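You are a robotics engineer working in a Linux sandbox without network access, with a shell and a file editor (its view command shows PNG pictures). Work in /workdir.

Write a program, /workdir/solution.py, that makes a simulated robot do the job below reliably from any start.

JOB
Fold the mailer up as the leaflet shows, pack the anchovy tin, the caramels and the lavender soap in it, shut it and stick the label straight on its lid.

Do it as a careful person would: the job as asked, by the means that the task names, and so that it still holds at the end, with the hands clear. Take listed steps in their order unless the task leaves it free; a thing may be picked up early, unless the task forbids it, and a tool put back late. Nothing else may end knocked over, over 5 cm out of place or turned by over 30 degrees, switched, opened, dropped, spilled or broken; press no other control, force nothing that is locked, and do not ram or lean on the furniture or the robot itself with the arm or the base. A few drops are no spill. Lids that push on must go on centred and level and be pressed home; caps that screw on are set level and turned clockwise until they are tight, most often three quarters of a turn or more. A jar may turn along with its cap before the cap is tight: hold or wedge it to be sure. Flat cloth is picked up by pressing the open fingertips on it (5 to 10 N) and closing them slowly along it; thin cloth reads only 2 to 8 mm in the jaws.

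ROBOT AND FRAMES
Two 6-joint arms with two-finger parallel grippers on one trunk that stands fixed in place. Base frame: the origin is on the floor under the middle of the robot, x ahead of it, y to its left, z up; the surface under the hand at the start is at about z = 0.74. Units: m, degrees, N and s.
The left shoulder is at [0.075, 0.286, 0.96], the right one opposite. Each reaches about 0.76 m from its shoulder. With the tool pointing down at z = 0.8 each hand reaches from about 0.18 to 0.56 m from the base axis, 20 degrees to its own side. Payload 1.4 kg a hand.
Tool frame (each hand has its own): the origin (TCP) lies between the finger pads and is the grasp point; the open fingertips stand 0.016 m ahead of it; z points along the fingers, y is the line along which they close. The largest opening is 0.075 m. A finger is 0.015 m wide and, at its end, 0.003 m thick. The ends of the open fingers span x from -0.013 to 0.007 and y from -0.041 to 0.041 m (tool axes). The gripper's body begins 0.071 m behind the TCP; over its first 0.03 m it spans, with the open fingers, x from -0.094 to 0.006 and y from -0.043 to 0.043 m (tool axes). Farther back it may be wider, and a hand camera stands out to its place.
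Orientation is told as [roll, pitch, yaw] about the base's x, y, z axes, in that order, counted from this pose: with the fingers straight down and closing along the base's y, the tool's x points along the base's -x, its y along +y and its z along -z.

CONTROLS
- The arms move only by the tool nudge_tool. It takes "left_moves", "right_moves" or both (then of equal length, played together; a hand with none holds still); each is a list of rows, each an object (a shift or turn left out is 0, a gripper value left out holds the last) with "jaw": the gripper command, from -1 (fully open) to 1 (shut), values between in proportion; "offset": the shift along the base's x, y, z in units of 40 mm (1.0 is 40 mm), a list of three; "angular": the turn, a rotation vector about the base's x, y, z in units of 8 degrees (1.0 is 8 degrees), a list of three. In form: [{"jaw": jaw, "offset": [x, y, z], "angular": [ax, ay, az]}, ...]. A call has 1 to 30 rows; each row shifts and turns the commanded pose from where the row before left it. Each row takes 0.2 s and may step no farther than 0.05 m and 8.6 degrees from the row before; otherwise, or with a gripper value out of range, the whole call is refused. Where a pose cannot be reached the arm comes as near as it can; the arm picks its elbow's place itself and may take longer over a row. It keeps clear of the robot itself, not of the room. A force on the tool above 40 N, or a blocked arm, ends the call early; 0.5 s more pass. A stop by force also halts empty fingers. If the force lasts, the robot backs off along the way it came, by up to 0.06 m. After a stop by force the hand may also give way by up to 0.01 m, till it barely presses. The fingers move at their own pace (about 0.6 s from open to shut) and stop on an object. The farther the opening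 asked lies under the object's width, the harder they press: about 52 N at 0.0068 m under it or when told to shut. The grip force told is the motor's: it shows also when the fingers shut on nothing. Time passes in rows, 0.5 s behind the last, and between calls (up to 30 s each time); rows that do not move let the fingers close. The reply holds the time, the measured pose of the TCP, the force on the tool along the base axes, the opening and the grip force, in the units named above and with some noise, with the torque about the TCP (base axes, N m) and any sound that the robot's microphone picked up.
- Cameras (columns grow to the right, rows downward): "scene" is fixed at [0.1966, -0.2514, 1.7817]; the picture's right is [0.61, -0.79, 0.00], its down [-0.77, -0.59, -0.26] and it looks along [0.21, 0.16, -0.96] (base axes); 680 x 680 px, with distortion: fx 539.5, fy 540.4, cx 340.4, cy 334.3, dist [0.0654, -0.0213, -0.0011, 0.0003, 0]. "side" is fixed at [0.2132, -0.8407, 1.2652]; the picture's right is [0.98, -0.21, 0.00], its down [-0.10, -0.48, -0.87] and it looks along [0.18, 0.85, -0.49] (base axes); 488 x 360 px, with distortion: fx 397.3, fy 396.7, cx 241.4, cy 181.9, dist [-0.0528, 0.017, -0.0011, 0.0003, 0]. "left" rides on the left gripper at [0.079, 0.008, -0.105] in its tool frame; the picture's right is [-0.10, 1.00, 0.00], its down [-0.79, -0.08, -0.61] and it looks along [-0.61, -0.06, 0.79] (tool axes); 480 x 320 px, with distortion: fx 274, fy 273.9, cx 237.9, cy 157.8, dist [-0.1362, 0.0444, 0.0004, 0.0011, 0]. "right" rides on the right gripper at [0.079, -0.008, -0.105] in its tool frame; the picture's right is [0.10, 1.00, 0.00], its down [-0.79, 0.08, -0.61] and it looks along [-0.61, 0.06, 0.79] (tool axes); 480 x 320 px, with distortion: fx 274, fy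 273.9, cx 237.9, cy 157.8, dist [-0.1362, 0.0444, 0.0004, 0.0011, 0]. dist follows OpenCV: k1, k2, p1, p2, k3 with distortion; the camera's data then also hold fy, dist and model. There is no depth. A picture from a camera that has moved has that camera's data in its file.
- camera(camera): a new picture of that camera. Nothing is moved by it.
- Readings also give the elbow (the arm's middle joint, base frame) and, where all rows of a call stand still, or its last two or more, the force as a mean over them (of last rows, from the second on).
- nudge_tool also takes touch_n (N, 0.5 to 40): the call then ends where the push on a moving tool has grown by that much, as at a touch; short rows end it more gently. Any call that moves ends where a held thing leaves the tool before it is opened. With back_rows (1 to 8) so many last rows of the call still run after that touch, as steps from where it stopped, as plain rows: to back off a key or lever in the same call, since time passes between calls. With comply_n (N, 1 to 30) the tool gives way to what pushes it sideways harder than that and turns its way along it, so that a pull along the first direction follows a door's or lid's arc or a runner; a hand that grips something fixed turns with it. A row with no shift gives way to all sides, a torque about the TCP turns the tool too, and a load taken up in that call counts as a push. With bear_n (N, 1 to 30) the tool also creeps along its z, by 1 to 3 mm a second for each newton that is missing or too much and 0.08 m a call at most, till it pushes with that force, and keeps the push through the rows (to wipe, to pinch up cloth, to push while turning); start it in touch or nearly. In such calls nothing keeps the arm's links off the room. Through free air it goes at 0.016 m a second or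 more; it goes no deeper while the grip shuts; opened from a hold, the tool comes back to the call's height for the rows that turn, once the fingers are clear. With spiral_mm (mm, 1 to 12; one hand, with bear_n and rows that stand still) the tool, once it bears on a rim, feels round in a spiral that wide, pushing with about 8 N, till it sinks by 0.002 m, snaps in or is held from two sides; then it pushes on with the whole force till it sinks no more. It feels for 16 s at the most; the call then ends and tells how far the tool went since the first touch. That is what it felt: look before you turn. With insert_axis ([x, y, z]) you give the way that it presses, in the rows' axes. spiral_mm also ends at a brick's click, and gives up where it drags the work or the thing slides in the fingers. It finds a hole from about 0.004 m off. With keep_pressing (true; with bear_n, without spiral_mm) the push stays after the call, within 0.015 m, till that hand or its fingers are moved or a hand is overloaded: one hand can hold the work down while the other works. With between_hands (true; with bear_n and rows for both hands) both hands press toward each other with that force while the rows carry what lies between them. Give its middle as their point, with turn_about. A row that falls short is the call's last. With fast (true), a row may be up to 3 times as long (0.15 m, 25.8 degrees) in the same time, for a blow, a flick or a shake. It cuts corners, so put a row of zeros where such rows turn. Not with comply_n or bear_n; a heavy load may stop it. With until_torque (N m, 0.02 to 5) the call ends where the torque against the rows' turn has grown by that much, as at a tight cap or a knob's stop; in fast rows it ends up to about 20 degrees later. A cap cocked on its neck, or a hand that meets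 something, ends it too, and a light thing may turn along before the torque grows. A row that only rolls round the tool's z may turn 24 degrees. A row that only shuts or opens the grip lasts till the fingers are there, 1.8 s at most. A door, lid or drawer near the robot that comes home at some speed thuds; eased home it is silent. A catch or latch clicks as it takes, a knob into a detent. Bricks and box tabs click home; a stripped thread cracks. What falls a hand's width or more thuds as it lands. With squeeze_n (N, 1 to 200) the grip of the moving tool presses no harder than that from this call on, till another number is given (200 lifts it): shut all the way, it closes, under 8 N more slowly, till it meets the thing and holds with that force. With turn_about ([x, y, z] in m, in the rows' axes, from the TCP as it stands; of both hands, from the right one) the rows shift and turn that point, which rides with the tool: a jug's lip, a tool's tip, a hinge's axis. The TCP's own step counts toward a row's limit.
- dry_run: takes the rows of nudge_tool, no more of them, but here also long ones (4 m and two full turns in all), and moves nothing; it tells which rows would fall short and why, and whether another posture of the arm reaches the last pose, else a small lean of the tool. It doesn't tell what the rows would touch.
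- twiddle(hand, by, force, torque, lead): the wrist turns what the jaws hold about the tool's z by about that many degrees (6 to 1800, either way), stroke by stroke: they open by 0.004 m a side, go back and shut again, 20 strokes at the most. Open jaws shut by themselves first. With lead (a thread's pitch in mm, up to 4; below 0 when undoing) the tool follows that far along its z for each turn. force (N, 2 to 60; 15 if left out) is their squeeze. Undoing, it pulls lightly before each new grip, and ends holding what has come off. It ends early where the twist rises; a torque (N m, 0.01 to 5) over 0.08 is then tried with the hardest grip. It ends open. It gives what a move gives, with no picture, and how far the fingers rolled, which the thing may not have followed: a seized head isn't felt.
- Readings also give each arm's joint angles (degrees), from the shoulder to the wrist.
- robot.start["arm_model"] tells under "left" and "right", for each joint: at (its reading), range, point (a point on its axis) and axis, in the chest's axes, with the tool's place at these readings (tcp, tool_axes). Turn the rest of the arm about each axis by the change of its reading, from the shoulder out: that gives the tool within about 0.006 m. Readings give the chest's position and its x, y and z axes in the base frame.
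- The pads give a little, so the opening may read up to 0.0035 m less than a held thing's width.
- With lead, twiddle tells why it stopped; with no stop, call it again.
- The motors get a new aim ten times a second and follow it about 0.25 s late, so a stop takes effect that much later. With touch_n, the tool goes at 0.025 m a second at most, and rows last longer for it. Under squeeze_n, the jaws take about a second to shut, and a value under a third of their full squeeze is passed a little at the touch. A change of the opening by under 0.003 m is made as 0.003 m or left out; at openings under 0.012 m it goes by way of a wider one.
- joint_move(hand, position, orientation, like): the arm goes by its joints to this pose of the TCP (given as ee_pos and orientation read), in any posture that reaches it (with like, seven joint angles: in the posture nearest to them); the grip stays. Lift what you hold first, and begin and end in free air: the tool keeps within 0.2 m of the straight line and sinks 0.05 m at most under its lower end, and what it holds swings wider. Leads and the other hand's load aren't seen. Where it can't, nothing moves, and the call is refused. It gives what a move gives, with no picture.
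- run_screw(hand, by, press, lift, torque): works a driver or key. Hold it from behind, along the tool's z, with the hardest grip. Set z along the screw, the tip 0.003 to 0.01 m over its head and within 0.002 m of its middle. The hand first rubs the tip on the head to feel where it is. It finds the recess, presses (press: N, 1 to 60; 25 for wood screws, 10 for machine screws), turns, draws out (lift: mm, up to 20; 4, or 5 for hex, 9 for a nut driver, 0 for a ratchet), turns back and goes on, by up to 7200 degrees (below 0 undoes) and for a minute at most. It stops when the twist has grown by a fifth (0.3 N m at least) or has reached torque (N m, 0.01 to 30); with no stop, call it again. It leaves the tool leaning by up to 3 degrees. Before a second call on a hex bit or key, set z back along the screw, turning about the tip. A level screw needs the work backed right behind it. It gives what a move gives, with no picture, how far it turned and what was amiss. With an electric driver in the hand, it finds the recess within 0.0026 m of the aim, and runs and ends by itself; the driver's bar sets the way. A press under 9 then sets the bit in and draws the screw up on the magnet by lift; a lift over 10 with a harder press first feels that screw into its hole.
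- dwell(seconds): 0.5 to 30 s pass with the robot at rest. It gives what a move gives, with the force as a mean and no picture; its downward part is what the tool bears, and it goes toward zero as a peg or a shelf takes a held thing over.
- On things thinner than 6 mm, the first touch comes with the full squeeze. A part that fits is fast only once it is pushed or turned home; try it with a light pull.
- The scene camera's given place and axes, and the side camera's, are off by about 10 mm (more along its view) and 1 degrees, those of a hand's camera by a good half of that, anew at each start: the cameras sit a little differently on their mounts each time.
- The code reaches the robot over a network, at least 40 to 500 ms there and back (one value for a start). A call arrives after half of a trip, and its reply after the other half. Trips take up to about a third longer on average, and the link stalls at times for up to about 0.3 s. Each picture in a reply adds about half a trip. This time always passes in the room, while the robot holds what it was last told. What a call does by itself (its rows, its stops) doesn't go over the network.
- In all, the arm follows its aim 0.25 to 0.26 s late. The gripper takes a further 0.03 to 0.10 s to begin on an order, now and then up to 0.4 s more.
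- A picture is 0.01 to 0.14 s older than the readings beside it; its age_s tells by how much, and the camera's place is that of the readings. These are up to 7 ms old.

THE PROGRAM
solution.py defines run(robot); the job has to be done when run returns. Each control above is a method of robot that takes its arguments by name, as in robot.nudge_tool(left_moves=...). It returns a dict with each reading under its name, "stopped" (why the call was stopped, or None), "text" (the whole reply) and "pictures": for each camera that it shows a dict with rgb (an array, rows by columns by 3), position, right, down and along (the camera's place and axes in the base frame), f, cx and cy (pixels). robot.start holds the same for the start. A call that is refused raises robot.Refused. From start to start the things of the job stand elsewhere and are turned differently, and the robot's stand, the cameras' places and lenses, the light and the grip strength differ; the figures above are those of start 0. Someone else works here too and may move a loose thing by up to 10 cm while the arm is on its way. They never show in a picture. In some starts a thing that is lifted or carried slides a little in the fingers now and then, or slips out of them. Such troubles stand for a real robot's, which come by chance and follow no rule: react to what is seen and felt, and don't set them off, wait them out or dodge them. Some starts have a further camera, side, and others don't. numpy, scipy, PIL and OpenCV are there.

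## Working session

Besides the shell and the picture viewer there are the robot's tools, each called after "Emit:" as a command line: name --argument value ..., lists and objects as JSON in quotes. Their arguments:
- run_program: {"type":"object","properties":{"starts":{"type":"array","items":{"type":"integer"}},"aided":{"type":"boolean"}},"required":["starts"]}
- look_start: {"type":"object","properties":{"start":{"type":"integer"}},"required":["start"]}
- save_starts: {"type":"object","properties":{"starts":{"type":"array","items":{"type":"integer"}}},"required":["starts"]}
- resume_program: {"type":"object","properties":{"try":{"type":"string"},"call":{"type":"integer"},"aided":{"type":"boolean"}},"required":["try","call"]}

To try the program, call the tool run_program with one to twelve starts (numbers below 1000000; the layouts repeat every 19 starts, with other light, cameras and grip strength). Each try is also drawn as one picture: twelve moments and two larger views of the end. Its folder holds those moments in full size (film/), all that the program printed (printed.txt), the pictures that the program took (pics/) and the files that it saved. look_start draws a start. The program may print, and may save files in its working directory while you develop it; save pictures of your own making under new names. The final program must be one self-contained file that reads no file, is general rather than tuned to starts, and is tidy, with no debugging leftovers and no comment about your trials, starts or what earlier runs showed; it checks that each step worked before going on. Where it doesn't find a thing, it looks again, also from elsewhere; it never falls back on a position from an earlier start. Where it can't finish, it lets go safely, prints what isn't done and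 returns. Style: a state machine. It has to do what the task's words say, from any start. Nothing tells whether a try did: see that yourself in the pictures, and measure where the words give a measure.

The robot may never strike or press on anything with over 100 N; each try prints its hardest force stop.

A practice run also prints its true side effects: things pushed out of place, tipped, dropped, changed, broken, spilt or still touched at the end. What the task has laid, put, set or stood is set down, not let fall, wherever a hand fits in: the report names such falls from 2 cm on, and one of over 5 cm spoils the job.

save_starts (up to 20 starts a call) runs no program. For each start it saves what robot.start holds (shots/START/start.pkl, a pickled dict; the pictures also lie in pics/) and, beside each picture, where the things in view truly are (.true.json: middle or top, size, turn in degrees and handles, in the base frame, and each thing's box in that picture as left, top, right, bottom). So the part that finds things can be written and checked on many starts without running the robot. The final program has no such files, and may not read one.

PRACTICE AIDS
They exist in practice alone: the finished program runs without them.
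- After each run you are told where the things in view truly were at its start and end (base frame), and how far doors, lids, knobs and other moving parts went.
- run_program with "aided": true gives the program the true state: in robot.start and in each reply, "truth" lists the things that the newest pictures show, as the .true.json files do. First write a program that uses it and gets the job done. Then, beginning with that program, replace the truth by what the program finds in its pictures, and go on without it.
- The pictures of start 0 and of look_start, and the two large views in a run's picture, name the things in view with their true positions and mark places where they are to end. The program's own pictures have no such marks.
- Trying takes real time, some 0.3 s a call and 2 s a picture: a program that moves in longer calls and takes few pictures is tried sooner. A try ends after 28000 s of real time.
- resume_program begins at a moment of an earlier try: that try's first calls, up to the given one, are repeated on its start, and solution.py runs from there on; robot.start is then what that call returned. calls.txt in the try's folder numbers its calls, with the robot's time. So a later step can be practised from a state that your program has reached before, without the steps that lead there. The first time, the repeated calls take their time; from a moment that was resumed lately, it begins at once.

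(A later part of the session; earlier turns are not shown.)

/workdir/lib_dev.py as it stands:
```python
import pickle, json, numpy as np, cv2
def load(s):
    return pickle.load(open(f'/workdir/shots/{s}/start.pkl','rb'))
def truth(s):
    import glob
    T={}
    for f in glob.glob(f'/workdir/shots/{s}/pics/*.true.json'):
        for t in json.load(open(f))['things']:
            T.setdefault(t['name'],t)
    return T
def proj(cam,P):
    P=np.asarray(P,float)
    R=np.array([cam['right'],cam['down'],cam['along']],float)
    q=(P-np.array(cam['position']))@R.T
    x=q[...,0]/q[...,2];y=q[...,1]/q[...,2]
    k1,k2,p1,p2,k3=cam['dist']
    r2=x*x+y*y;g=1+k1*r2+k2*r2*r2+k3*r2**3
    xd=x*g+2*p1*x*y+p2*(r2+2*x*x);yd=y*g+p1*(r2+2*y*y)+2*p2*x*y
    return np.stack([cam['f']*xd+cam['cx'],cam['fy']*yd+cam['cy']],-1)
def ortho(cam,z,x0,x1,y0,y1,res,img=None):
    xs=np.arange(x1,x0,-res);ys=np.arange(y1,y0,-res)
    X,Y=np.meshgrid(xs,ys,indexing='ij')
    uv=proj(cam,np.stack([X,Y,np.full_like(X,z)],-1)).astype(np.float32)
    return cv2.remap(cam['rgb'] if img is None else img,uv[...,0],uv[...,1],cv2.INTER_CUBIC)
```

```bash
cd /workdir; cat > mont.py <<'EOF'
import sys,cv2,numpy as np,os
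def mont(files,out,cols=3,scale=1.0,W=None):
    ims=[]
    for f in files:
        im=cv2.imread(f)
        s=scale if W is None else W/im.shape[1]
        im=cv2.resize(im,None,fx=s,fy=s,interpolation=cv2.INTER_CUBIC if s>1 else cv2.INTER_AREA)
        cv2.putText(im,os.path.basename(f)[:-4],(4,16),0,0.55,(0,0,255),2)
        ims.append(im)
    rows=[]
    for i in range(0,len(ims),cols):
        g=ims[i:i+cols];h=max(x.shape[0] for x in g)
        rows.append(np.hstack([np.pad(x,((0,h-x.shape[0]),(0,0),(0,0))) for x in g]))
    w=max(r.shape[1] for r in rows)
    cv2.imwrite(out,np.vstack([np.pad(r,((0,0),(0,w-r.shape[1]),(0,0))) for r in rows]))
if __name__=='__main__':
    mont(sys.argv[3:],'/workdir/pics/m.png',int(sys.argv[1]),W=int(sys.argv[2]))
EOF
cd runs/003_start5/pics; python3 /workdir/mont.py 2 800 013_left.png 017_left.png 020_left.png 022_right.png 018_side.png 021_side.png
```

```text
(no output)
```

View /workdir/pics/m.png

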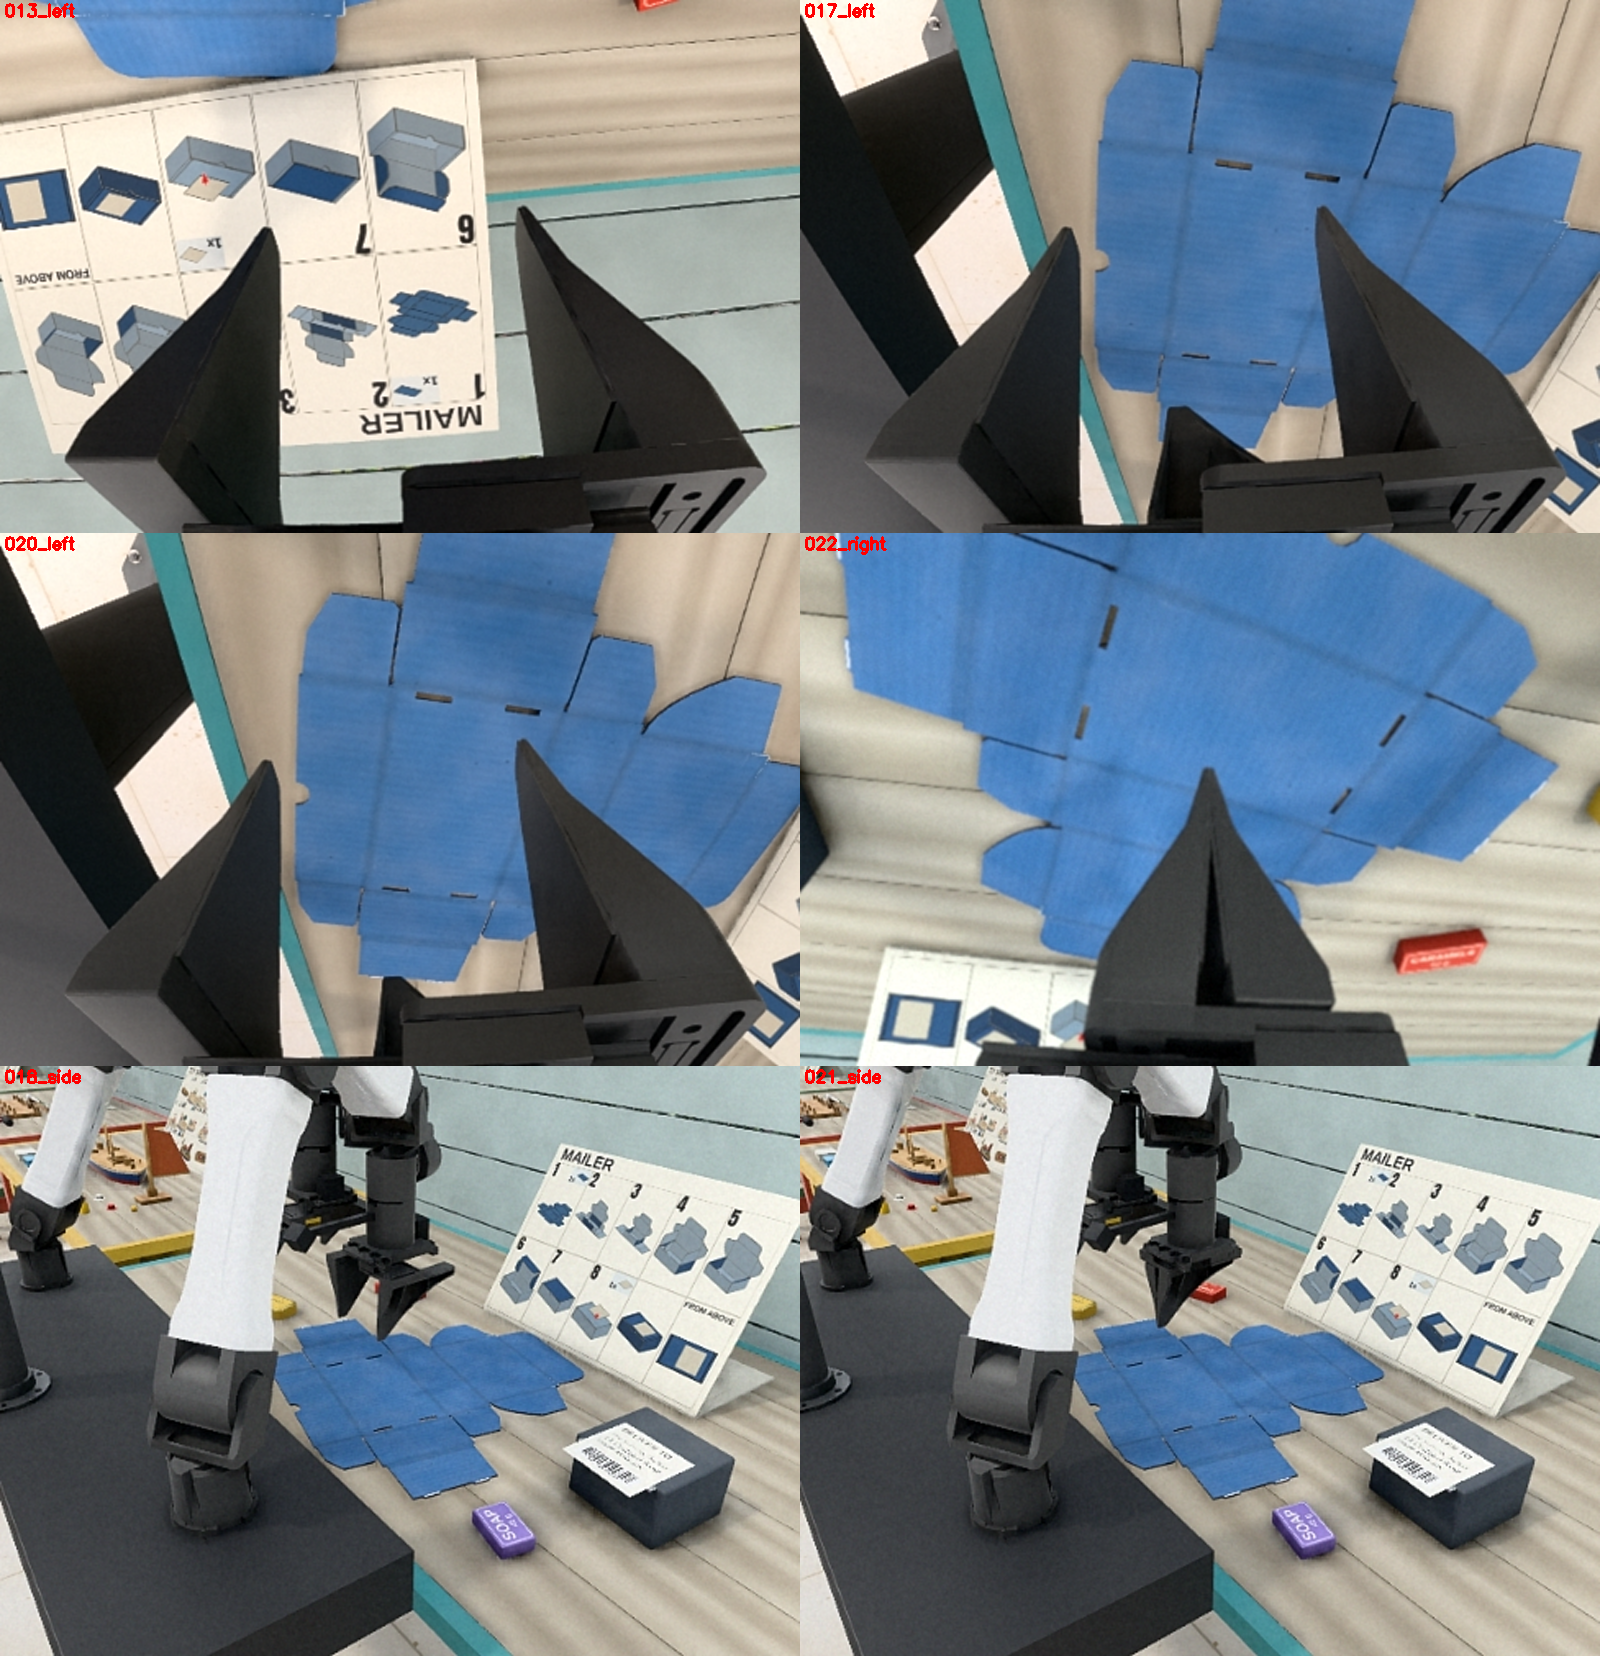

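```bash
mkdir -p /workdir/dev; cd /workdir/dev; mv ../lib_dev.py ../mont.py .; cat > kin.py <<'EOF'
import numpy as np
from scipy.spatial.transform import Rotation as Rot
TOOL0=np.diag([-1.,1.,-1.])
USED=[0,1,3,4,5,6]
def unit(v):
    v=np.asarray(v,float);return v/np.linalg.norm(v)
def rotv(v):
    v=np.asarray(v,float);a=np.sqrt(v@v)
    if a<1e-12: return np.eye(3)
    x,y,z=v/a;K=np.array([[0,-z,y],[z,0,-x],[-y,x,0]])
    return np.eye(3)+np.sin(a)*K+(1-np.cos(a))*K@K
def logr(R): return Rot.from_matrix(R).as_rotvec()
def pose(p,R):
    T=np.eye(4);T[:3,:3]=R;T[:3,3]=p;return T
def rpy2R(o): return Rot.from_euler('xyz',o,degrees=True).as_matrix()@TOOL0
def R2rpy(R): return Rot.from_matrix(R@TOOL0).as_euler('xyz',degrees=True)
def inv(T):
    return pose(-T[:3,:3].T@T[:3,3],T[:3,:3].T)
def diff(A,B):
    return np.r_[A[:3,3]-B[:3,3],logr(A[:3,:3]@B[:3,:3].T)]
class Kin:
    def __init__(s,m,chest=(0,0,0.96)):
        s.q0=np.radians(m['at'])[USED]
        s.lim=np.radians(m['range'])[USED]
        s.pt=np.array(m['point'])[USED]+chest
        s.ax=np.array([unit(m['axis'][i]) for i in USED])
        s.T0=pose(np.array(m['tcp'])+chest,Rot.from_matrix(np.array(m['tool_axes']).T).as_matrix())
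    def chain(s,q):
        R=np.eye(3);t=np.zeros(3);P=np.zeros((6,3));A=np.zeros((6,3))
        for i in range(6):
            P[i]=R@s.pt[i]+t;A[i]=R@s.ax[i]
            R=R@rotv(s.ax[i]*(q[i]-s.q0[i]));t=P[i]-R@s.pt[i]
        return pose(t,R)@s.T0,P,A
    def fk(s,q): return s.chain(q)[0]
    def jac(s,q):
        T,P,A=s.chain(q)
        return T,np.vstack([np.cross(A,T[:3,3]-P).T,A.T])
    def ik(s,T,q,n=40,clip=True):
        q=np.array(q,float);W=np.array([1,1,1,.2,.2,.2])
        for _ in range(n):
            F,J=s.jac(q);e=diff(T,F)*W;J=J*W[:,None]
            if e@e<1e-11:break
            dq=np.linalg.solve(J.T@J+1e-5*np.eye(6),J.T@e)
            dq*=min(1,0.4/np.abs(dq).max())
            q=q+dq
            if clip:q=np.clip(q,s.lim[:,0],s.lim[:,1])
        return q,np.linalg.norm(diff(T,s.fk(q))*W)
def read_pose(r,h): return pose(r[h+'_ee_pos'],rpy2R(r[h+'_orientation']))
def read_q(r,h): return np.radians(r[h+'_joint angles'])[USED]
EOF
cat > rig.py <<'EOF'
"""Logging wrapper and plain absolute moves for experiments."""
import pickle, numpy as np, os
from kin import *
H=('left','right')
class Rig:
    def __init__(s,robot,model=None):
        s.robot=robot;s.r=robot.start;s.log=[];s.n=0
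        model=model or robot.start['arm_model']
        s.kin={h:Kin(model[h]) for h in H}
        s.cmd={h:read_pose(s.r,h) for h in H}
        s.truth={t['name']:t for t in s.r.get('truth',[])}
    def call(s,name,tag='',**kw):
        r=getattr(s.robot,name)(**kw);s.n+=1
        if 'left_ee_pos' in r: s.r=r
        for t in r.get('truth',[]): s.truth[t['name']]=t
        s.log.append(dict(n=s.n,name=name,tag=tag,kw=kw,r=r,cmd={h:s.cmd[h].copy() for h in H},last=s.r))
        return r
    def save(s): pickle.dump((s.robot.start,s.log),open('log.pkl','wb'))
    def rows(s,h,Ts,jaws=None):
        out=[]
        for i,T in enumerate(Ts):
            d=diff(T,s.cmd[h]);s.cmd[h]=T.copy()
            row={'offset':(d[:3]/0.04).tolist(),'angular':(np.degrees(d[3:])/8).tolist()}
            if jaws is not None and jaws[i] is not None: row['jaw']=float(jaws[i])
            out.append(row)
        return out
    def line(s,A,B,step=0.04,ang=7):
        d=diff(B,A);n=max(1,int(np.ceil(max(np.linalg.norm(d[:3])/step,np.degrees(np.linalg.norm(d[3:]))/ang))))
        return [pose(A[:3,3]+d[:3]*k/n,rotv(d[3:]*k/n)@A[:3,:3]) for k in range(1,n+1)]
    def go(s,h,T,step=0.04,jaw=None,hold=0,ang=7,tag='',**kw):
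        Ts=s.line(s.cmd[h],T,step,ang)+[T]*hold
        return s.path(h,Ts,jaw,tag,**kw)
    def path(s,h,Ts,jaw=None,tag='',**kw):
        for i in range(0,len(Ts),30):
            P=Ts[i:i+30]
            r=s.call('nudge_tool',tag,**{h+'_moves':s.rows(h,P,[jaw]*len(P))},**kw)
            if r['stopped']: print('STOP',r['stopped']);break
        return r
    def jmove(s,h,T,tag=''):
        s.cmd[h]=T.copy()
        return s.call('joint_move',tag,hand=h,position=T[:3,3].tolist(),orientation=R2rpy(T[:3,:3]).tolist())
    def cam(s,c,tag=''): return s.call('camera',tag,camera=c)['pictures'][c]
    def show(s,h,msg=''):
        r=s.r;d=diff(read_pose(r,h),s.cmd[h])
        print(f"[{s.n}] {msg} {h} pos",r[h+'_ee_pos'],r[h+'_orientation'],'err',np.round(d[:3]*1e3,1),np.round(np.degrees(d[3:]),1),'F',r[h+'_ft_force'],'op',r[h+'_opening'],r['stopped'] or '')
    def angles(s):
        return {n.replace('mailer ',''):t['now'] for n,t in s.truth.items() if 'now' in t and abs(t['now'])>0.5}
def P(x,y,z,r=0,p=0,w=0): return pose([x,y,z],rpy2R([r,p,w]))
EOF
cat > ../solution.py <<'EOF'
import sys; sys.path.insert(0,'/workdir/dev')
from rig import *
def run(robot):
    g=Rig(robot);rng=np.random.default_rng(1)
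    try:
        g.go('left',P(0.3,0.40,0.98),jaw=1);g.go('right',P(0.3,-0.45,0.98),jaw=1)
        g.cam('scene')
        for h,sg in (('left',1),('right',-1)):
            q=read_q(g.r,h)
            k=0
            while k<22:
                T=P(rng.uniform(0.3,0.55),rng.uniform(-0.18,0.08),rng.uniform(0.84,0.98),rng.uniform(-25,25),rng.uniform(-15,38),rng.uniform(-45,45)-sg*25)
                q2,e=g.kin[h].ik(T,q)
                if e>1e-4 or (np.minimum(q2-g.kin[h].lim[:,0],g.kin[h].lim[:,1]-q2)<0.1).any(): continue
                k+=1;q=q2
                g.go(h,T,hold=2);g.show(h)
                g.cam(h)
                if k%4==0:
                    g.call('dwell',seconds=2);g.show(h,'dwell')
                    T2=T.copy();T2[:3,3]+=rng.normal(0,0.01,3);g.go(h,T2,hold=2);g.show(h,'small');g.cam(h)
            g.go(h,P(0.3,sg*0.42,0.98))
    finally: g.save()
EOF
```

```text
(no output)
```

Emit:
run_program --starts '[5]' --aided true

```text
start 5: the program ran to its end; ended at 178 s after 123 calls; force stops 0; side effects: none; picture: runs/004_start5/film.png
truly, at the start (base frame, m): mailer middle [0.387, -0.059, 0.741], turned -102.0 degrees; anchovy tin middle [0.393, 0.273, 0.749], turned -74.0 degrees; mailer inside top [0.391, -0.06, 0.743], turned -102.0 degrees; caramels middle [0.613, 0.199, 0.749], turned 107.0 degrees; lavender soap middle [0.326, -0.37, 0.749], turned 77.0 degrees; label middle [0.448, -0.416, 0.815], turned -95.0 degrees; mailer left front ear middle [0.326, 0.078, 0.741], turned to -0.0 degrees (shut 90.0, open 0.0); mailer front wall middle [0.299, -0.04, 0.741], turned to 0.0 degrees (shut 90.0, open 0.0); mailer left outer wall middle [0.415, 0.068, 0.741], turned to -0.0 degrees (shut 90.0, open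 0.0); mailer right front ear middle [0.274, -0.159, 0.741], turned to -0.0 degrees (shut 90.0, open 0.0); mailer left wall top middle [0.422, 0.102, 0.741], turned to 0.0 degrees (shut 90.0, open 0.0); mailer right outer wall middle [0.359, -0.186, 0.741], turned to -0.0 degrees (shut 90.0, open 0.0); mailer right wall top middle [0.352, -0.22, 0.741], turned to 0.0 degrees (shut 90.0, open 0.0); mailer left inner wall middle [0.429, 0.135, 0.741], turned to 0.0 degrees (shut 90.0, open 0.0); mailer right inner wall middle [0.345, -0.254, 0.741], turned to 0.0 degrees (shut 90.0, open 0.0); mailer right back ear middle [0.448, -0.197, 0.741], turned to 0.0 degrees (shut 90.0, open 0.0)
truly, at the end (base frame, m): mailer middle [0.387, -0.059, 0.741], turned -102.0 degrees; anchovy tin middle [0.393, 0.273, 0.749], turned -74.0 degrees; mailer inside top [0.391, -0.06, 0.743], turned -102.0 degrees; caramels middle [0.613, 0.199, 0.749], turned 107.0 degrees; lavender soap middle [0.326, -0.37, 0.749], turned 77.0 degrees; label middle [0.448, -0.416, 0.815], turned -95.0 degrees; label feeder middle [0.484, -0.419, 0.777], turned -95.0 degrees; mailer right inner wall middle [0.345, -0.254, 0.741], turned to 0.0 degrees (shut 90.0, open 0.0); mailer right wall top middle [0.352, -0.22, 0.741], turned to 0.0 degrees (shut 90.0, open 0.0); mailer right outer wall middle [0.359, -0.186, 0.741], turned to -0.0 degrees (shut 90.0, open 0.0); mailer right front ear middle [0.274, -0.159, 0.741], turned to -0.0 degrees (shut 90.0, open 0.0); mailer right back ear middle [0.448, -0.197, 0.741], turned to 0.0 degrees (shut 90.0, open 0.0); mailer left inner wall middle [0.429, 0.135, 0.741], turned to 0.0 degrees (shut 90.0, open 0.0); mailer right lid wing middle [0.54,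 -0.205, 0.741], turned to 0.0 degrees (shut 90.0, open 0.0); mailer left wall top middle [0.422, 0.102, 0.741], turned to 0.0 degrees (shut 90.0, open 0.0); mailer left front ear middle [0.326, 0.078, 0.741], turned to -0.0 degrees (shut 90.0, open 0.0)
truly, parts that move: mailer left front ear turns from 90 (shut) to 0 (open) degrees: -0 at the start, -0 to -0 on the way, -0 at the end; mailer front wall turns from 90 (shut) to 0 (open) degrees: 0 at the start, 0 to 0 on the way, 0 at the end; mailer left outer wall turns from 90 (shut) to 0 (open) degrees: -0 at the start, -0 to -0 on the way, -0 at the end; mailer right front ear turns from 90 (shut) to 0 (open) degrees: -0 at the start, -0 to -0 on the way, -0 at the end; mailer left wall top turns from 90 (shut) to 0 (open) degrees: 0 at the start, 0 to 0 on the way, 0 at the end; mailer right outer wall turns from 90 (shut) to 0 (open) degrees: -0 at the start, -0 to -0 on the way, -0 at the end; mailer right wall top turns from 90 (shut) to 0 (open) degrees: 0 at the start, 0 to 0 on the way, 0 at the end; mailer left inner wall turns from 90 (shut) to 0 (open) degrees: 0 at the start, 0 to 0 on the way, 0 at the end
9] err [ 4.5 -0.7 -6.1] [-0.7 -0.3 -0.6] F [7.2, 2.0, 1.2] op 0.0 
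[88]  right pos [0.445, -0.1241, 0.8451] [-5.7, -0.4, 40.4] err [-5.4 -2.6  4.4] [ 0.4  0.4 -1. ] F [-6.7, -3.5, -0.8] op 0.0 
[90]  right pos [0.3816, -0.0855, 0.937] [7.6, -6.9, 33.4] err [ 7.2 -1.1 -4.3] [-0.7 -1.   0.5] F [4.9, 2.0, 1.5] op 0.0 
[92]  right pos [0.3568, -0.0604, 0.9482] [17.6, -9.9, 3.6] err [ 2.9 -4.7 -6.6] [-1.7  0.4  0.2] F [7.1, 1.7, 1.5] op 0.0 
[94] dwell right pos [0.3564, -0.0599, 0.9483] [17.8, -9.9, 3.6] err [ 2.5 -4.2 -6.5] [-1.5  0.4  0.2] F [6.7, 2.6, 1.6] op 0.0 
[95] small right pos [0.3594, -0.0532, 0.9551] [18.5, -10.8, 3.5] err [-0.  -5.9 -4.7] [-0.7 -0.4  0.2] F [-4.8, -2.9, -2.2] op 0.0 
[97]  right pos [0.3805, -0.0386, 0.8735] [19.8, -12.8, 58.0] err [ 0.9 -4.5  2.9] [-0.4 -0.9 -1.1] F [-6.8, -5.1, -1.7] op 0.0 
[99]  right pos [0.3841, -0.1194, 0.9697] [-20.6, -11.8, 50.7] err [ 3.4  3.  -3.9] [0.3 0.5 0.4] F [5.1, 2.9, 1.5] op 0.0 
[101]  right pos [0.4307, -0.1193, 0.8964] [-2.4, -11.0, -17.3] err [-5.3 -1.1  4. ] [-0.4 -0.3  1.3] F [-7.6, -3.5, -1.6] op 0.0 
[103]  right pos [0.4455, -0.1266, 0.9507] [-22.6, -3.8, 35.6] err [-2.9 -0.4 -1.6] [ 1.3  0.2 -1. ] F [-6.2, -4.8, -3.4] op 0.0 
[105] dwell right pos [0.4456, -0.1264, 0.951] [-22.6, -3.8, 35.7] err [-2.8 -0.2 -1.3] [ 1.3  0.2 -0.9] F [-5.6, -4.5, -2.0] op 0.0 
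[106] small right pos [0.4474, -0.1253, 0.9599] [-22.8, -4.2, 35.8] err [-2.4 -1.7  3.9] [ 1.4 -0.3 -0.8] F [-8.3, -6.8, -3.5] op 0.0 
[108]  right pos [0.368, -0.1219, 0.9745] [-9.2, -7.6, 61.1] err [ 0.9 -3.  -2.1] [-1.1  0.4 -1.3] F [5.3, 3.0, 3.1] op 0.0 
[110]  right pos [0.422, -0.0441, 0.8429] [14.8, 3.2, 22.6] err [-2.4 -1.5  1.6] [-0.4 -1.   1.4] F [-8.9, -3.7, -1.2] op 0.0 
[112]  right pos [0.3394, -0.0758, 0.9045] [5.4, -12.4, 19.2] err [-0.8  0.4  1.1] [0.  0.8 0.8] F [4.5, 1.8, 1.4] op 0.0 
[114]  right pos [0.3295, -0.1229, 0.8874] [2.5, 4.3, 40.6] err [-4.8  0.8  1.8] [-0.  -0.6 -0.3] F [-7.3, -3.1, -1.0] op 0.0 
[116] dwell right pos [0.3299, -0.1229, 0.8876] [2.5, 4.2, 40.7] err [-4.4  0.8  2. ] [ 0.  -0.7 -0.2] F [-5.4, -2.1, -0.9] op 0.0 
[117] small right pos [0.33, -0.1227, 0.8814] [2.5, 3.7, 40.7] err [0.8 2.  7.9] [ 0.3 -1.1 -0.2] F [0.2, 0.7, 2.3] op 0.0 
[119]  right pos [0.3073, 0.0235, 0.9124] [19.8, -5.7, 20.6] err [-2.8 -8.4 -1.3] [-1.2 -0.1  0.5] F [-3.4, -4.3, -0.5] op 0.0 
[121]  right pos [0.4569, -0.1386, 0.8735] [0.3, -6.8, 61.8] err [-5.2  2.5  4.2] [ 0.6 -0.1 -0.7] F [-7.3, -2.3, -0.7] op 0.0
```

```bash
cd /workdir/dev; cat > an1.py <<'EOF'
from rig import *
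np.set_printoptions(precision=2,suppress=True,linewidth=200)
st,log=pickle.load(open('/workdir/runs/004_start5/log.pkl','rb'))
for h in H:
    K=Kin(st['arm_model'][h]);qp=read_q(st,h);print(h)
    for L in log:
        r=L['r']
        if L['name'] in('nudge_tool','dwell') and (h+'_moves' in L['kw']):
            q=read_q(r,h);e=diff(K.fk(q),read_pose(r,h))
            qc,_=K.ik(L['cmd'][h],q)
            T,J=K.jac(q);tau=J.T@np.r_[r[h+'_ft_force'],r[h+'_wrist_torque']]
            print(L['n'],'fk %.1f %.2f'%(np.linalg.norm(e[:3])*1e3,np.degrees(np.linalg.norm(e[3:]))),'dq',np.degrees(qc-qp).round(0),'err',np.degrees(q-qc),'tau',tau)
            qp=qc
EOF
python3 an1.py | head -34
```

```text
left
1 fk 0.3 0.07 dq [-64. -12.   9.   4.  -1. -63.] err [ 0.09 -0.96  1.33 -1.26  0.7   2.3 ] tau [-0.19  0.54  1.96  1.16 -0.03  0.15]
4 fk 0.6 0.05 dq [ 59.  51. -48.   2.  22.  28.] err [ 0.04 -1.79  2.24 -1.48 -0.9  -0.88] tau [-1.31  1.68  3.06  2.45  0.07 -0.18]
6 fk 0.6 0.06 dq [ -0. -19.  25. -18. -24.  -3.] err [ 0.41  2.03 -0.99  1.05  0.75  0.69] tau [ 0.37 -0.96 -2.85 -2.32 -0.08  0.12]
8 fk 0.4 0.06 dq [ -0.  -1.   6.  -0. -27.  45.] err [ 0.1   1.85 -0.44  1.07  1.15 -0.96] tau [-0.8  -0.04 -1.21 -1.04  0.3   0.08]
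10 fk 0.5 0.15 dq [ -1.  20. -29.  17.  25. -39.] err [ 0.16 -1.62  1.68 -1.16 -0.69  0.94] tau [ 0.5   1.01  2.23  1.99 -0.19  0.02]
13 fk 0.6 0.04 dq [  1.   4. -10.   6.  -0.   1.] err [-0.37 -2.2   2.18 -1.7  -0.59 -0.49] tau [-0.15  1.24  2.31  2.14  0.14 -0.23]
15 fk 0.4 0.15 dq [ -4. -40.  71. -48.   2.  10.] err [ 0.4   1.46 -0.72  1.23 -0.61 -0.57] tau [ 0.17 -0.34 -1.66 -1.16 -0.15  0.04]
17 fk 0.5 0.03 dq [ 5.  6. -7. -5. -5. 38.] err [-0.41 -1.14  1.17  1.03  0.65 -1.05] tau [ 0.24  1.01  2.61  1.71  0.02 -0.3 ]
19 fk 0.2 0.13 dq [  9.  23. -64.  50. -16. -52.] err [-0.13 -2.23  2.85 -1.93  1.15  1.04] tau [ 1.12  2.25  3.37  2.74  0.16 -0.1 ]
21 fk 0.6 0.08 dq [ -1. -12.  31. -28.  24.  38.] err [ 0.23  1.84 -0.48  0.65 -0.91 -0.91] tau [-0.28 -1.29 -3.2  -2.53  0.02  0.28]
24 fk 0.4 0.05 dq [ 3.  1. -0. -0.  1.  2.] err [-0.2   1.05 -0.11  0.42 -0.91 -0.91] tau [-0.36 -0.9  -2.18 -1.68  0.03  0.14]
26 fk 0.2 0.09 dq [ -1.  -7.  -5.  16.  -5. -49.] err [ 0.27  1.91  1.23 -0.82  0.94  1.07] tau [ 0.45  1.81  1.05 -0.09 -0.08  0.07]
28 fk 0.2 0.07 dq [-16.  -6.  40. -45.  -5.  43.] err [ 0.19  1.36 -0.68  0.77  0.66 -0.84] tau [-0.1  -0.45 -2.11 -1.4   0.18  0.13]
30 fk 0.2 0.06 dq [ -8.   9. -27.  44.  -8. -20.] err [ 0.16 -1.45  1.64 -1.07  0.8   0.79] tau [ 0.68  1.04  2.77  1.94  0.11 -0.11]
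32 fk 0.3 0.02 dq [ 11. -18.  29. -33.   4.  18.] err [ 0.02  1.35 -0.59  0.88 -0.83 -0.82] tau [-0.82 -0.6  -2.29 -1.51  0.29  0.06]
35 fk 0.4 0.07 dq [-3.  0.  3. -3. -1. -3.] err [ 0.14  1.29 -0.72  0.98  0.14  0.69] tau [-0.69 -0.23 -1.91 -1.35  0.27  0.21]
37 fk 0.3 0.05 dq [ -1.  17. -36.  36. -14.  -5.] err [ 0.27 -1.67  2.05 -1.43  1.04  0.58] tau [ 1.21  0.6   2.47  1.9   0.   -0.19]
39 fk 0.2 0.12 dq [ 18.   9.  -7. -19.  12.  -3.] err [ 0.11 -1.82  2.33  0.08 -0.61  0.84] tau [ 0.93  0.85  2.41  1.99 -0.37 -0.03]
41 fk 0.3 0.07 dq [ -1.   5.  -4.   6.  13. -26.] err [ 0.47 -1.73  1.36 -1.05 -0.9   0.55] tau [ 0.06  0.78  2.44  2.13 -0.08  0.03]
43 fk 0.3 0.12 dq [ -2.   8. -23.  16.  17.  -4.] err [ 0.16 -2.81  3.71 -2.19 -1.21  0.73] tau [-0.82  2.36  3.98  3.55 -0.01  0.04]
46 fk 0.4 0.07 dq [  0.  24. -38.  18.   0.   0.] err [ -0.09 -16.18  22.4  -11.4   -1.09   0.37] tau [-0.72  1.51  2.17  2.33  0.04  0.05]
48 fk 0.3 0.13 dq [ -3. -35.  52. -12. -11.   6.] err [ 0.06 -1.66  3.02 -0.87  0.61 -0.91] tau [ 0.55 -1.06 -2.08 -1.64 -0.08  0.02]
50 fk 0.2 0.12 dq [-10.   3.   1. -13. -14.  13.] err [-0.25 -3.38  2.91 -0.67  0.91 -1.12] tau [ 0.06 -0.9  -0.65 -0.14  0.01 -0.02]
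52 fk 0.2 0.11 dq [ 12. -10.  23.   2.  34. -15.] err [-0.22  0.33  2.03 -0.42 -1.23  0.55] tau [ 0.6  -0.61 -2.46 -1.95 -0.1   0.04]
54 fk 0.2 0.08 dq [ -4.  -8.   9. -11. -36.  15.] err [ 0.19  0.5   1.31  0.24  1.18 -1.03] tau [-0.14 -0.58 -2.31 -1.79  0.05  0.05]
57 fk 0.6 0.06 dq [ 2. -2.  1.  1.  0.  2.] err [-0.38  0.24  1.35 -0.67  0.73 -0.93] tau [-0.42 -0.82 -2.64 -1.94  0.1   0.08]
59 fk 0.2 0.09 dq [-13.  15. -10.  23.   1.  13.] err [-0.18 -2.74  3.86 -2.3  -0.4  -1.38] tau [ 0.67  0.93  2.57  1.69  0.04 -0.26]
61 fk 0.5 0.09 dq [ 14. -17.  27. -51.  11.  21.] err [-0.43  0.68  0.82  0.48 -0.9  -0.96] tau [-0.34 -0.59 -2.41 -1.61  0.11  0.14]
63 fk 0.3 0.10 dq [-72. -19.  -8.  49.  -1. -77.] err [-1.   -1.34  1.71 -2.06 -0.9   0.9 ] tau [-0.22  0.61  1.9   1.11 -0.13  0.18]
right
2 fk 0.1 0.13 dq [-53.   4.  -1.  -4.   1. -53.] err [ 0.25 -0.88  1.22  0.65  0.01  2.15] tau [-0.18  0.77  2.03  1.21 -0.15  0.22]
64 fk 0.4 0.15 dq [73. 16.  1. -7. 23. 70.] err [-0.03 -1.18  1.67 -1.08 -0.88 -0.79] tau [-0.49  0.57  1.99  1.41  0.02 -0.24]
66 fk 0.4 0.02 dq [ -9.  -2.   6.  -7. -25. -45.] err [ 0.48  0.57 -0.2   0.12  0.69  0.95] tau [ 0.02 -0.27 -1.22 -0.9  -0.01  0.06]
```

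```bash
cd /workdir/dev; grep -n -B2 -A3 "^\[46\]" ../runs/004_start5/printed.txt | cut -c1-200; cat > vis0.py <<'EOF'
import numpy as np, cv2
from kin import *
from scipy.ndimage import map_coordinates
def camT(cam):
    R=np.array([cam['right'],cam['down'],cam['along']],float).T
    return pose(cam['position'],Rot.from_matrix(R).as_matrix())
def lens(cam,q):
    x=q[...,0]/q[...,2];y=q[...,1]/q[...,2]
    k1,k2,p1,p2,k3=cam['dist']
    r2=x*x+y*y;g=1+k1*r2+k2*r2*r2+k3*r2**3
    xd=x*g+2*p1*x*y+p2*(r2+2*x*x);yd=y*g+p1*(r2+2*y*y)+2*p2*x*y
    return np.stack([cam['f']*xd+cam['cx'],cam['fy']*yd+cam['cy']],-1)
def projT(cam,T,P): return lens(cam,(P-T[:3,3])@T[:3,:3])
HALF=[(0.009,-0.1205),(0.095,-0.1205),(0.095,-0.118),(0.121,-0.118),(0.148,-0.106),(0.148,-0.0595),(0.161,-0.0595),(0.161,-0.054),(0.2295,-0.054),
      (0.2295,0.054),(0.161,0.054),(0.161,0.0595),(0.148,0.0595),(0.148,0.106),(0.121,0.118),(0.098,0.119),(0.098,0.125),(0.122,0.146),(0.14,0.177),(0.14,0.211),(0.0875,0.229),(0.0875,0.237),(0.0815,0.237),(0.0815,0.277),(0.076,0.288),(0.064,0.293)]
def outline(step=0.004):
    pts=np.array(HALF+[(-u,v) for u,v in HALF[::-1]]);P=[];N=[]
    for a,b in zip(pts[:-1],pts[1:]):
        L=np.linalg.norm(b-a)
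        if L<0.02: continue
        d=(b-a)/L
        for s in np.arange(0.004,L-0.003,step):
            p=a+d*s
            if abs(p[0])>0.229 and 0.016<abs(p[1])<0.045: continue
            P.append(p);N.append([d[1],-d[0]])
    return np.array(P),np.array(N)
def edges(cam,T,rng):
    """T: camera in blank frame (z=0 table)."""
    P,N=outline();rgb=cam['rgb'].astype(np.float32)+4
    facing=((T[:2,3]-P)*N).sum(1)>0
    P3=np.c_[P,np.where(facing,0.0,0.0028)];N3=np.c_[N,0*N[:,0]]
    q=(P3-T[:3,3])@T[:3,:3]
    ok=(q[:,2]>0.03)&(np.hypot(q[:,0],q[:,1])<1.35*q[:,2])
    P3=P3[ok];N3=N3[ok]
    uv=projT(cam,T,P3);t=projT(cam,T,P3+0.001*np.cross([0,0,1],N3))-uv
    n=np.c_[t[:,1],-t[:,0]];n/=np.linalg.norm(n,axis=1)[:,None]
    n*=np.sign(((projT(cam,T,P3+0.001*N3)-uv)*n).sum(1))[:,None]
    s=np.arange(-rng-6,rng+6.1,0.5)
    S=uv[:,None]+s[None,:,None]*n[:,None]
    prof=cv2.remap(rgb,S[...,0].astype(np.float32),S[...,1].astype(np.float32),cv2.INTER_LINEAR,borderMode=cv2.BORDER_CONSTANT,borderValue=(1,1,1))
    R=prof[...,0];blue=(prof[...,2]-R)/prof.sum(-1)
    g=(R[:,14:-10]-R[:,10:-14])
    good=(blue[:,:-24]>0.15)&(prof[:,:-24,2]>60)&(blue[:,24:]<0.1)&(R[:,24:]>70)&(R[:,24:]>1.4*R[:,:-24])
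    g=np.where(good,g,0);k=g.argmax(1);i=np.arange(len(k))
    ok=(g[i,k]>8)&(k>0)&(k<g.shape[1]-1)
    k=np.clip(k,1,g.shape[1]-2);G=R[:,14:-10]-R[:,10:-14]
    a,b,c=G[i,k-1],G[i,k],G[i,k+1];off=np.clip(0.5*(a-c)/np.minimum(a-2*b+c,-1e-3),-1,1)
    d=s[12:-12][k]+0.5*off
    return P3[ok],(uv+d[:,None]*n)[ok],n[ok]
def move(T,x): return pose(T[:3,3]+x[:3],rotv(x[3:])@T[:3,:3])
def fit(cam,T,ranges=(35,30,20,12,6,3,3)):
    from scipy.optimize import least_squares
    T0=T
    for rng in ranges:
        P,uv,n=edges(cam,T,rng)
        if len(P)<20: return T,0,9
        f=lambda x:np.r_[((projT(cam,move(T,x),P)-uv)*n).sum(1),diff(move(T,x),T0)/[.01,.01,.01,.06,.06,.06]*max(rng/3,.5)]
        r=least_squares(f,np.zeros(6),loss='cauchy',f_scale=max(rng/5,0.5),x_scale=[.01]*3+[.03]*3)
        T=move(T,r.x)
    e=r.fun[:-6]
    return T,int((abs(e)<1).sum()),np.median(abs(e))
def rect(cam,T,res=0.00025,z=0.0028,u=(-0.25,0.25),v=(-0.14,0.31)):
    V,U=np.meshgrid(np.arange(v[1],v[0],-res),np.arange(u[0],u[1],res),indexing='ij')
    q=(np.stack([U,V,U*0+z],-1)-T[:3,3])@T[:3,:3]
    uv=lens(cam,q).astype(np.float32)
    ok=(q[...,2]>0.02)&(np.hypot(q[...,0],q[...,1])<1.35*q[...,2])
    uv[~ok]=-10
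    return cv2.remap(cam['rgb'],uv[...,0],uv[...,1],cv2.INTER_CUBIC),np.linalg.norm(q,axis=-1)
def blankT(m): return pose([m['centre'][0],m['centre'][1],0.74],rotv([0,0,np.radians(m['yaw'])]))
EOF
cat > an2.py <<'EOF'
from rig import *
from vis0 import *
np.set_printoptions(precision=1,suppress=True,linewidth=200)
st,log=pickle.load(open('/workdir/runs/004_start5/log.pkl','rb'))
B=blankT({'centre':[0.387,-0.059],'yaw':-102.3})
out=[]
for L in log:
    if L['name']=='camera':
        c=L['kw']['camera'];cam=L['r']['pictures'][c];T0=inv(B)@camT(cam)
        T,n,e=fit(cam,T0)
        d=diff(B@T,camT(cam))
        if c!='scene':
            tool=read_pose(L['last'],c);X=inv(camT(cam))@tool;dt=diff(B@T@X,tool)
        else: dt=d
        print(L['n'],c,n,'%.2f'%e,d[:3]*1e3,np.degrees(d[3:]),'tcp',dt[:3]*1e3)
        out.append((L,c,T,n,e))
pickle.dump(out,open('/tmp/fits.pkl','wb'))
EOF
python3 an2.py
```

```text
22-[43]  left pos [0.4108, -0.0575, 0.8913] [13.0, -13.5, -49.2] err [-5.  -2.5  5.8] [-1.9  0.1  0.2] F [-9.2, 11.6, -2.9] op 0.0 
23-[45] dwell left pos [0.4111, -0.0574, 0.8915] [13.1, -13.5, -49.2] err [-4.7 -2.4  6. ] [-1.8 -0.   0.2] F [-8.5, 9.9, -2.5] op 0.0 
24:[46] small left pos [0.422, -0.0714, 0.8899] [13.1, -13.6, -49.3] err [-4.9  1.6  5.9] [-1.9 -0.1  0.1] F [-6.0, 8.0, -1.8] op 0.0 
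25-[48]  left pos [0.3561, -0.0075, 0.9139] [4.0, -3.2, -42.4] err [-3.5  6.5  0.1] [ 0.8 -0.2 -1. ] F [4.3, -6.2, 2.0] op 0.0 
26-[50]  left pos [0.417, -0.0225, 0.9039] [-13.2, -10.5, -19.9] err [-1.2  7.7 13. ] [ 0.1 -1.7 -0.7] F [0.5, -0.5, 2.0] op 0.0 
27-[52]  left pos [0.3508, 0.0607, 0.8685] [22.9, 2.7, -45.4] err [ -7.7   5.6 -10.7] [0.4 2.  0.9] F [5.6, -6.8, -0.4] op 0.0 
3 scene 273 0.38 [ -3.1  -3.4 -17.2] [ 0.2 -0.1 -1.1] tcp [ -3.1  -3.4 -17.2]
5 left 51 0.37 [ -0.1 -12.    4.3] [ 3.1 -0.2  1.5] tcp [ 0.6 -4.3  3.9]
7 left 145 0.28 [-0.  -5.2 -4.7] [ 2.4 -0.3  0.8] tcp [ 1.3 -0.1 -6.7]
9 left 171 0.34 [  1.1  -1.7 -10.8] [ 2.2 -0.3  0.3] tcp [  1.9   3.1 -11.9]
11 left 115 0.49 [  0.9 -11.6   0.7] [3.1 0.1 1.2] tcp [ 1.6 -4.4 -1.7]
14 left 118 0.48 [  2.6 -10.3   0.3] [3.1 0.  1.3] tcp [ 3.6 -3.  -2.1]
16 left 154 0.30 [ 2.1 -2.5 -6.8] [ 1.7 -0.2  0.6] tcp [ 2.8  1.1 -7.7]
18 left 129 0.35 [ 4.3  0.1 -9.6] [ 2.1 -0.5  1.1] tcp [ 5.2  5.3 -9.1]
20 left 126 0.26 [ 3.1  3.7 -5.9] [ 1.8 -0.4  0.8] tcp [ 5.   6.9 -8.7]
22 left 121 0.25 [  2.    1.2 -12.1] [ 1.9 -0.7  0.4] tcp [  3.3   4.6 -11.9]
25 left 116 0.25 [  4.3   3.  -12.4] [ 1.8 -0.8  0.7] tcp [  5.8   6.7 -11.9]
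27 left 185 0.31 [ 0.8 -3.1 -6.9] [ 2.2 -0.7  0.7] tcp [ 2.9  1.  -9.5]
29 left 130 0.26 [ 3.6 -1.2 -9.5] [ 1.9 -0.1  0.7] tcp [  4.1   2.5 -10.3]
31 left 135 0.35 [-0.3 -6.3 -4.8] [ 2.3 -0.4  0.7] tcp [ 0.8 -1.  -5.9]
33 left 144 0.43 [ 2.6 -3.4 -7.6] [ 2.2 -0.1  1.1] tcp [ 3.6  1.7 -9. ]
36 left 143 0.52 [ 1.6 -5.3 -4.5] [2.3 0.3 1.2] tcp [ 2.   0.1 -6.6]
38 left 194 0.39 [-0.1 -5.3 -7.9] [ 2.3 -0.4  0.6] tcp [ 1.3 -0.4 -9.7]
40 left 120 0.41 [ 5.5  3.9 -4.8] [1.9 0.1 0.5] tcp [ 6.1  7.2 -7.5]
42 left 109 0.44 [ 3.6  2.6 -5.5] [ 1.3 -0.2  0.4] tcp [ 4.5  4.9 -7.2]
44 left 108 0.25 [ 2.4 -0.1 -6.1] [ 1.5 -0.5  0.4] tcp [ 3.6  2.7 -7.1]
47 left 115 0.38 [ 6.8  8.8 -5.3] [ 0.8  0.2 -0.4] tcp [ 6.2  9.5 -6.4]
49 left 157 0.30 [ 0.4 -3.7 -5.7] [ 2.2 -0.8  0.4] tcp [ 2.2  0.6 -7. ]
51 left 130 0.38 [-0.2 -5.1 -2.6] [ 2.4 -0.   0.9] tcp [ 0.7 -0.2 -5.2]
53 left 108 0.35 [ 4.1 -1.6 -4.2] [ 1.6 -0.7  0.6] tcp [ 5.7  2.1 -4. ]
55 left 171 0.31 [ 2.6 -2.6 -7.3] [ 2.3 -0.6  0.4] tcp [ 4.1  1.8 -9.2]
58 left 172 0.35 [ 4.2 -1.2 -7.7] [ 2.2 -0.6  0.8] tcp [ 6.1  3.4 -9.5]
60 left 103 0.38 [ 3.1 -7.2 -1.3] [ 2.7 -0.2  0.3] tcp [ 3.5 -1.1 -1.3]
62 left 145 0.28 [ 5.3  0.5 -9.4] [ 2.  -0.4  1. ] tcp [ 6.3  5.  -9.5]
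65 right 166 0.24 [-12.7  -2.9  -5.2] [ 2.2 -1.4  1.8] tcp [-9.9  3.5 -3.6]
67 right 186 0.23 [-8.5 -6.2 -7.4] [ 2.5 -2.8  2.1] tcp [-5.2  0.3 -2.8]
69 right 119 0.41 [-14.4  -7.9  -3.9] [ 2.  -2.5  2.3] tcp [-11.1  -1.    0.6]
71 right 168 0.34 [-11.   -5.5  -8.6] [ 1.6 -4.   1.7] tcp [-6.9 -1.  -1.7]
74 right 162 0.35 [-11.5  -5.3  -8.7] [ 1.6 -4.1  1.8] tcp [-7.5 -0.6 -1.6]
76 right 160 0.29 [-6.8 -6.1 -7.5] [ 2.7 -2.5  1.7] tcp [-4.2  0.3 -2.6]
78 right 177 0.30 [-9.7 -5.7 -5.5] [ 2.5 -1.8  2.3] tcp [-6.9  1.9 -2.5]
80 right 148 0.28 [ -3.5 -12.3  -7.6] [ 2.7 -2.6  2.2] tcp [-3.  -6.3 -1.2]
82 right 99 0.42 [-14.5  -5.3  -3. ] [ 1.5 -2.2  2.3] tcp [-12.3   0.9   1.2]
85 right 102 0.42 [-12.3  -6.7  -2.3] [ 1.5 -2.   2. ] tcp [-10.   -1.    1.5]
87 right 135 0.33 [-16.6   0.9  -4.9] [ 0.8 -3.8  1.8] tcp [-9.   4.6 -0.6]
89 right 113 0.45 [-7.5 -8.4 -4.4] [ 1.9 -2.5  1.9] tcp [-4.8 -2.9  0. ]
91 right 187 0.33 [-7.4 -9.4 -8. ] [ 2.  -3.2  2. ] tcp [-5.  -3.9 -1.9]
93 right 180 0.26 [-12.8  -4.6  -9.1] [ 1.1 -3.7  1.8] tcp [-9.2 -0.3 -2.3]
96 right 164 0.30 [-12.7  -6.9  -8.4] [ 1.3 -3.6  1.9] tcp [-9.4 -2.  -1.3]
98 right 118 0.19 [ -4.6 -12.4 -12.6] [ 3.6 -3.7  1.3] tcp [-2.4 -7.5 -4.6]
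100 right 185 0.29 [ -4.2 -10.6  -4.3] [ 2.  -1.9  2.6] tcp [-4.3 -4.   0.6]
102 right 132 0.27 [-17.4  -0.7  -6.5] [ 0.8 -2.9  2.2] tcp [-12.1   4.3  -2. ]
104 right 137 0.37 [ -6.7 -14.4  -4.5] [ 2.4 -1.5  2.5] tcp [-5.4 -6.5 -1.1]
107 right 132 0.33 [ -7.6 -13.4  -5.2] [ 2.3 -1.7  2.4] tcp [-6.  -5.9 -1.4]
109 right 180 0.26 [-1.2 -9.2 -4.3] [ 2.2 -2.2  2.3] tcp [-0.9 -3.7  0.7]
111 right 97 0.40 [-11.4 -10.8  -8. ] [ 2.5 -3.5  2.3] tcp [-7.8 -4.2 -1.8]
113 right 195 0.28 [-10.1  -5.5  -7.3] [ 1.6 -2.9  2. ] tcp [-7.8 -0.2 -1.3]
115 right 184 0.28 [-8.  -6.5 -7.6] [ 2.6 -3.   2.1] tcp [-4.6  0.2 -2.4]
118 right 181 0.26 [-7.9 -6.7 -6.9] [ 2.5 -2.8  2.1] tcp [-4.9 -0.3 -2. ]
120 right 125 0.35 [ -6.6 -17.5  -3.4] [ 3.1 -2.3  2.6] tcp [-6.6 -9.9  3.3]
122 right 152 0.30 [-1.4 -8.2 -5.8] [ 2.4 -2.8  2.4] tcp [-0.6 -2.9 -0.4]
```

```bash
cd /workdir/dev; cat > an3.py <<'EOF'
from rig import *
from vis0 import *
out=pickle.load(open('/tmp/fits.pkl','rb'))
res=0.0003
acc=0;W=0
for L,c,T,n,e in out:
    if c=='scene':continue
    cam=dict(L['r']['pictures'][c])
    im,d=rect(cam,T,res)
    m=np.ones((320,480),np.uint8)*255
    cv2.fillPoly(m,[np.array([[225,130],[262,130],[345,270],[400,320],[90,320],[140,270]])],0);m[:3]=0;m[-3:]=0;m[:,:3]=0;m[:,-3:]=0
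    cam['rgb']=m;mm,_=rect(cam,T,res)
    w=(mm>250)*(T[2,3]/d)**4/d**6*(0.3/e)**3
    acc=acc+im*w[...,None];W=W+w
im=(acc/(W[...,None]+1e-9)).astype(np.uint8)
for u in np.arange(-0.24,0.25,0.02):
    x=int(round((u+0.25)/res));cv2.line(im,(x,0),(x,8),(255,0,0));cv2.putText(im,'%d'%round(u*1000),(x-12,20),0,0.4,(255,0,0))
for v in np.arange(-0.12,0.31,0.02):
    y=int(round((0.31-v)/res));cv2.line(im,(0,y),(8,y),(255,0,0));cv2.putText(im,'%d'%round(v*1000),(10,y+4),0,0.4,(255,0,0))
pts=np.array(HALF+[(-u,v) for u,v in HALF[::-1]])
for u,v in pts: cv2.circle(im,(int(round((u+0.25)/res)),int(round((0.31-v)/res))),2,(255,0,0),-1)
cv2.imwrite('../pics/m.png',im[...,::-1])
EOF
python3 an3.py
```

```text
(no output)
```

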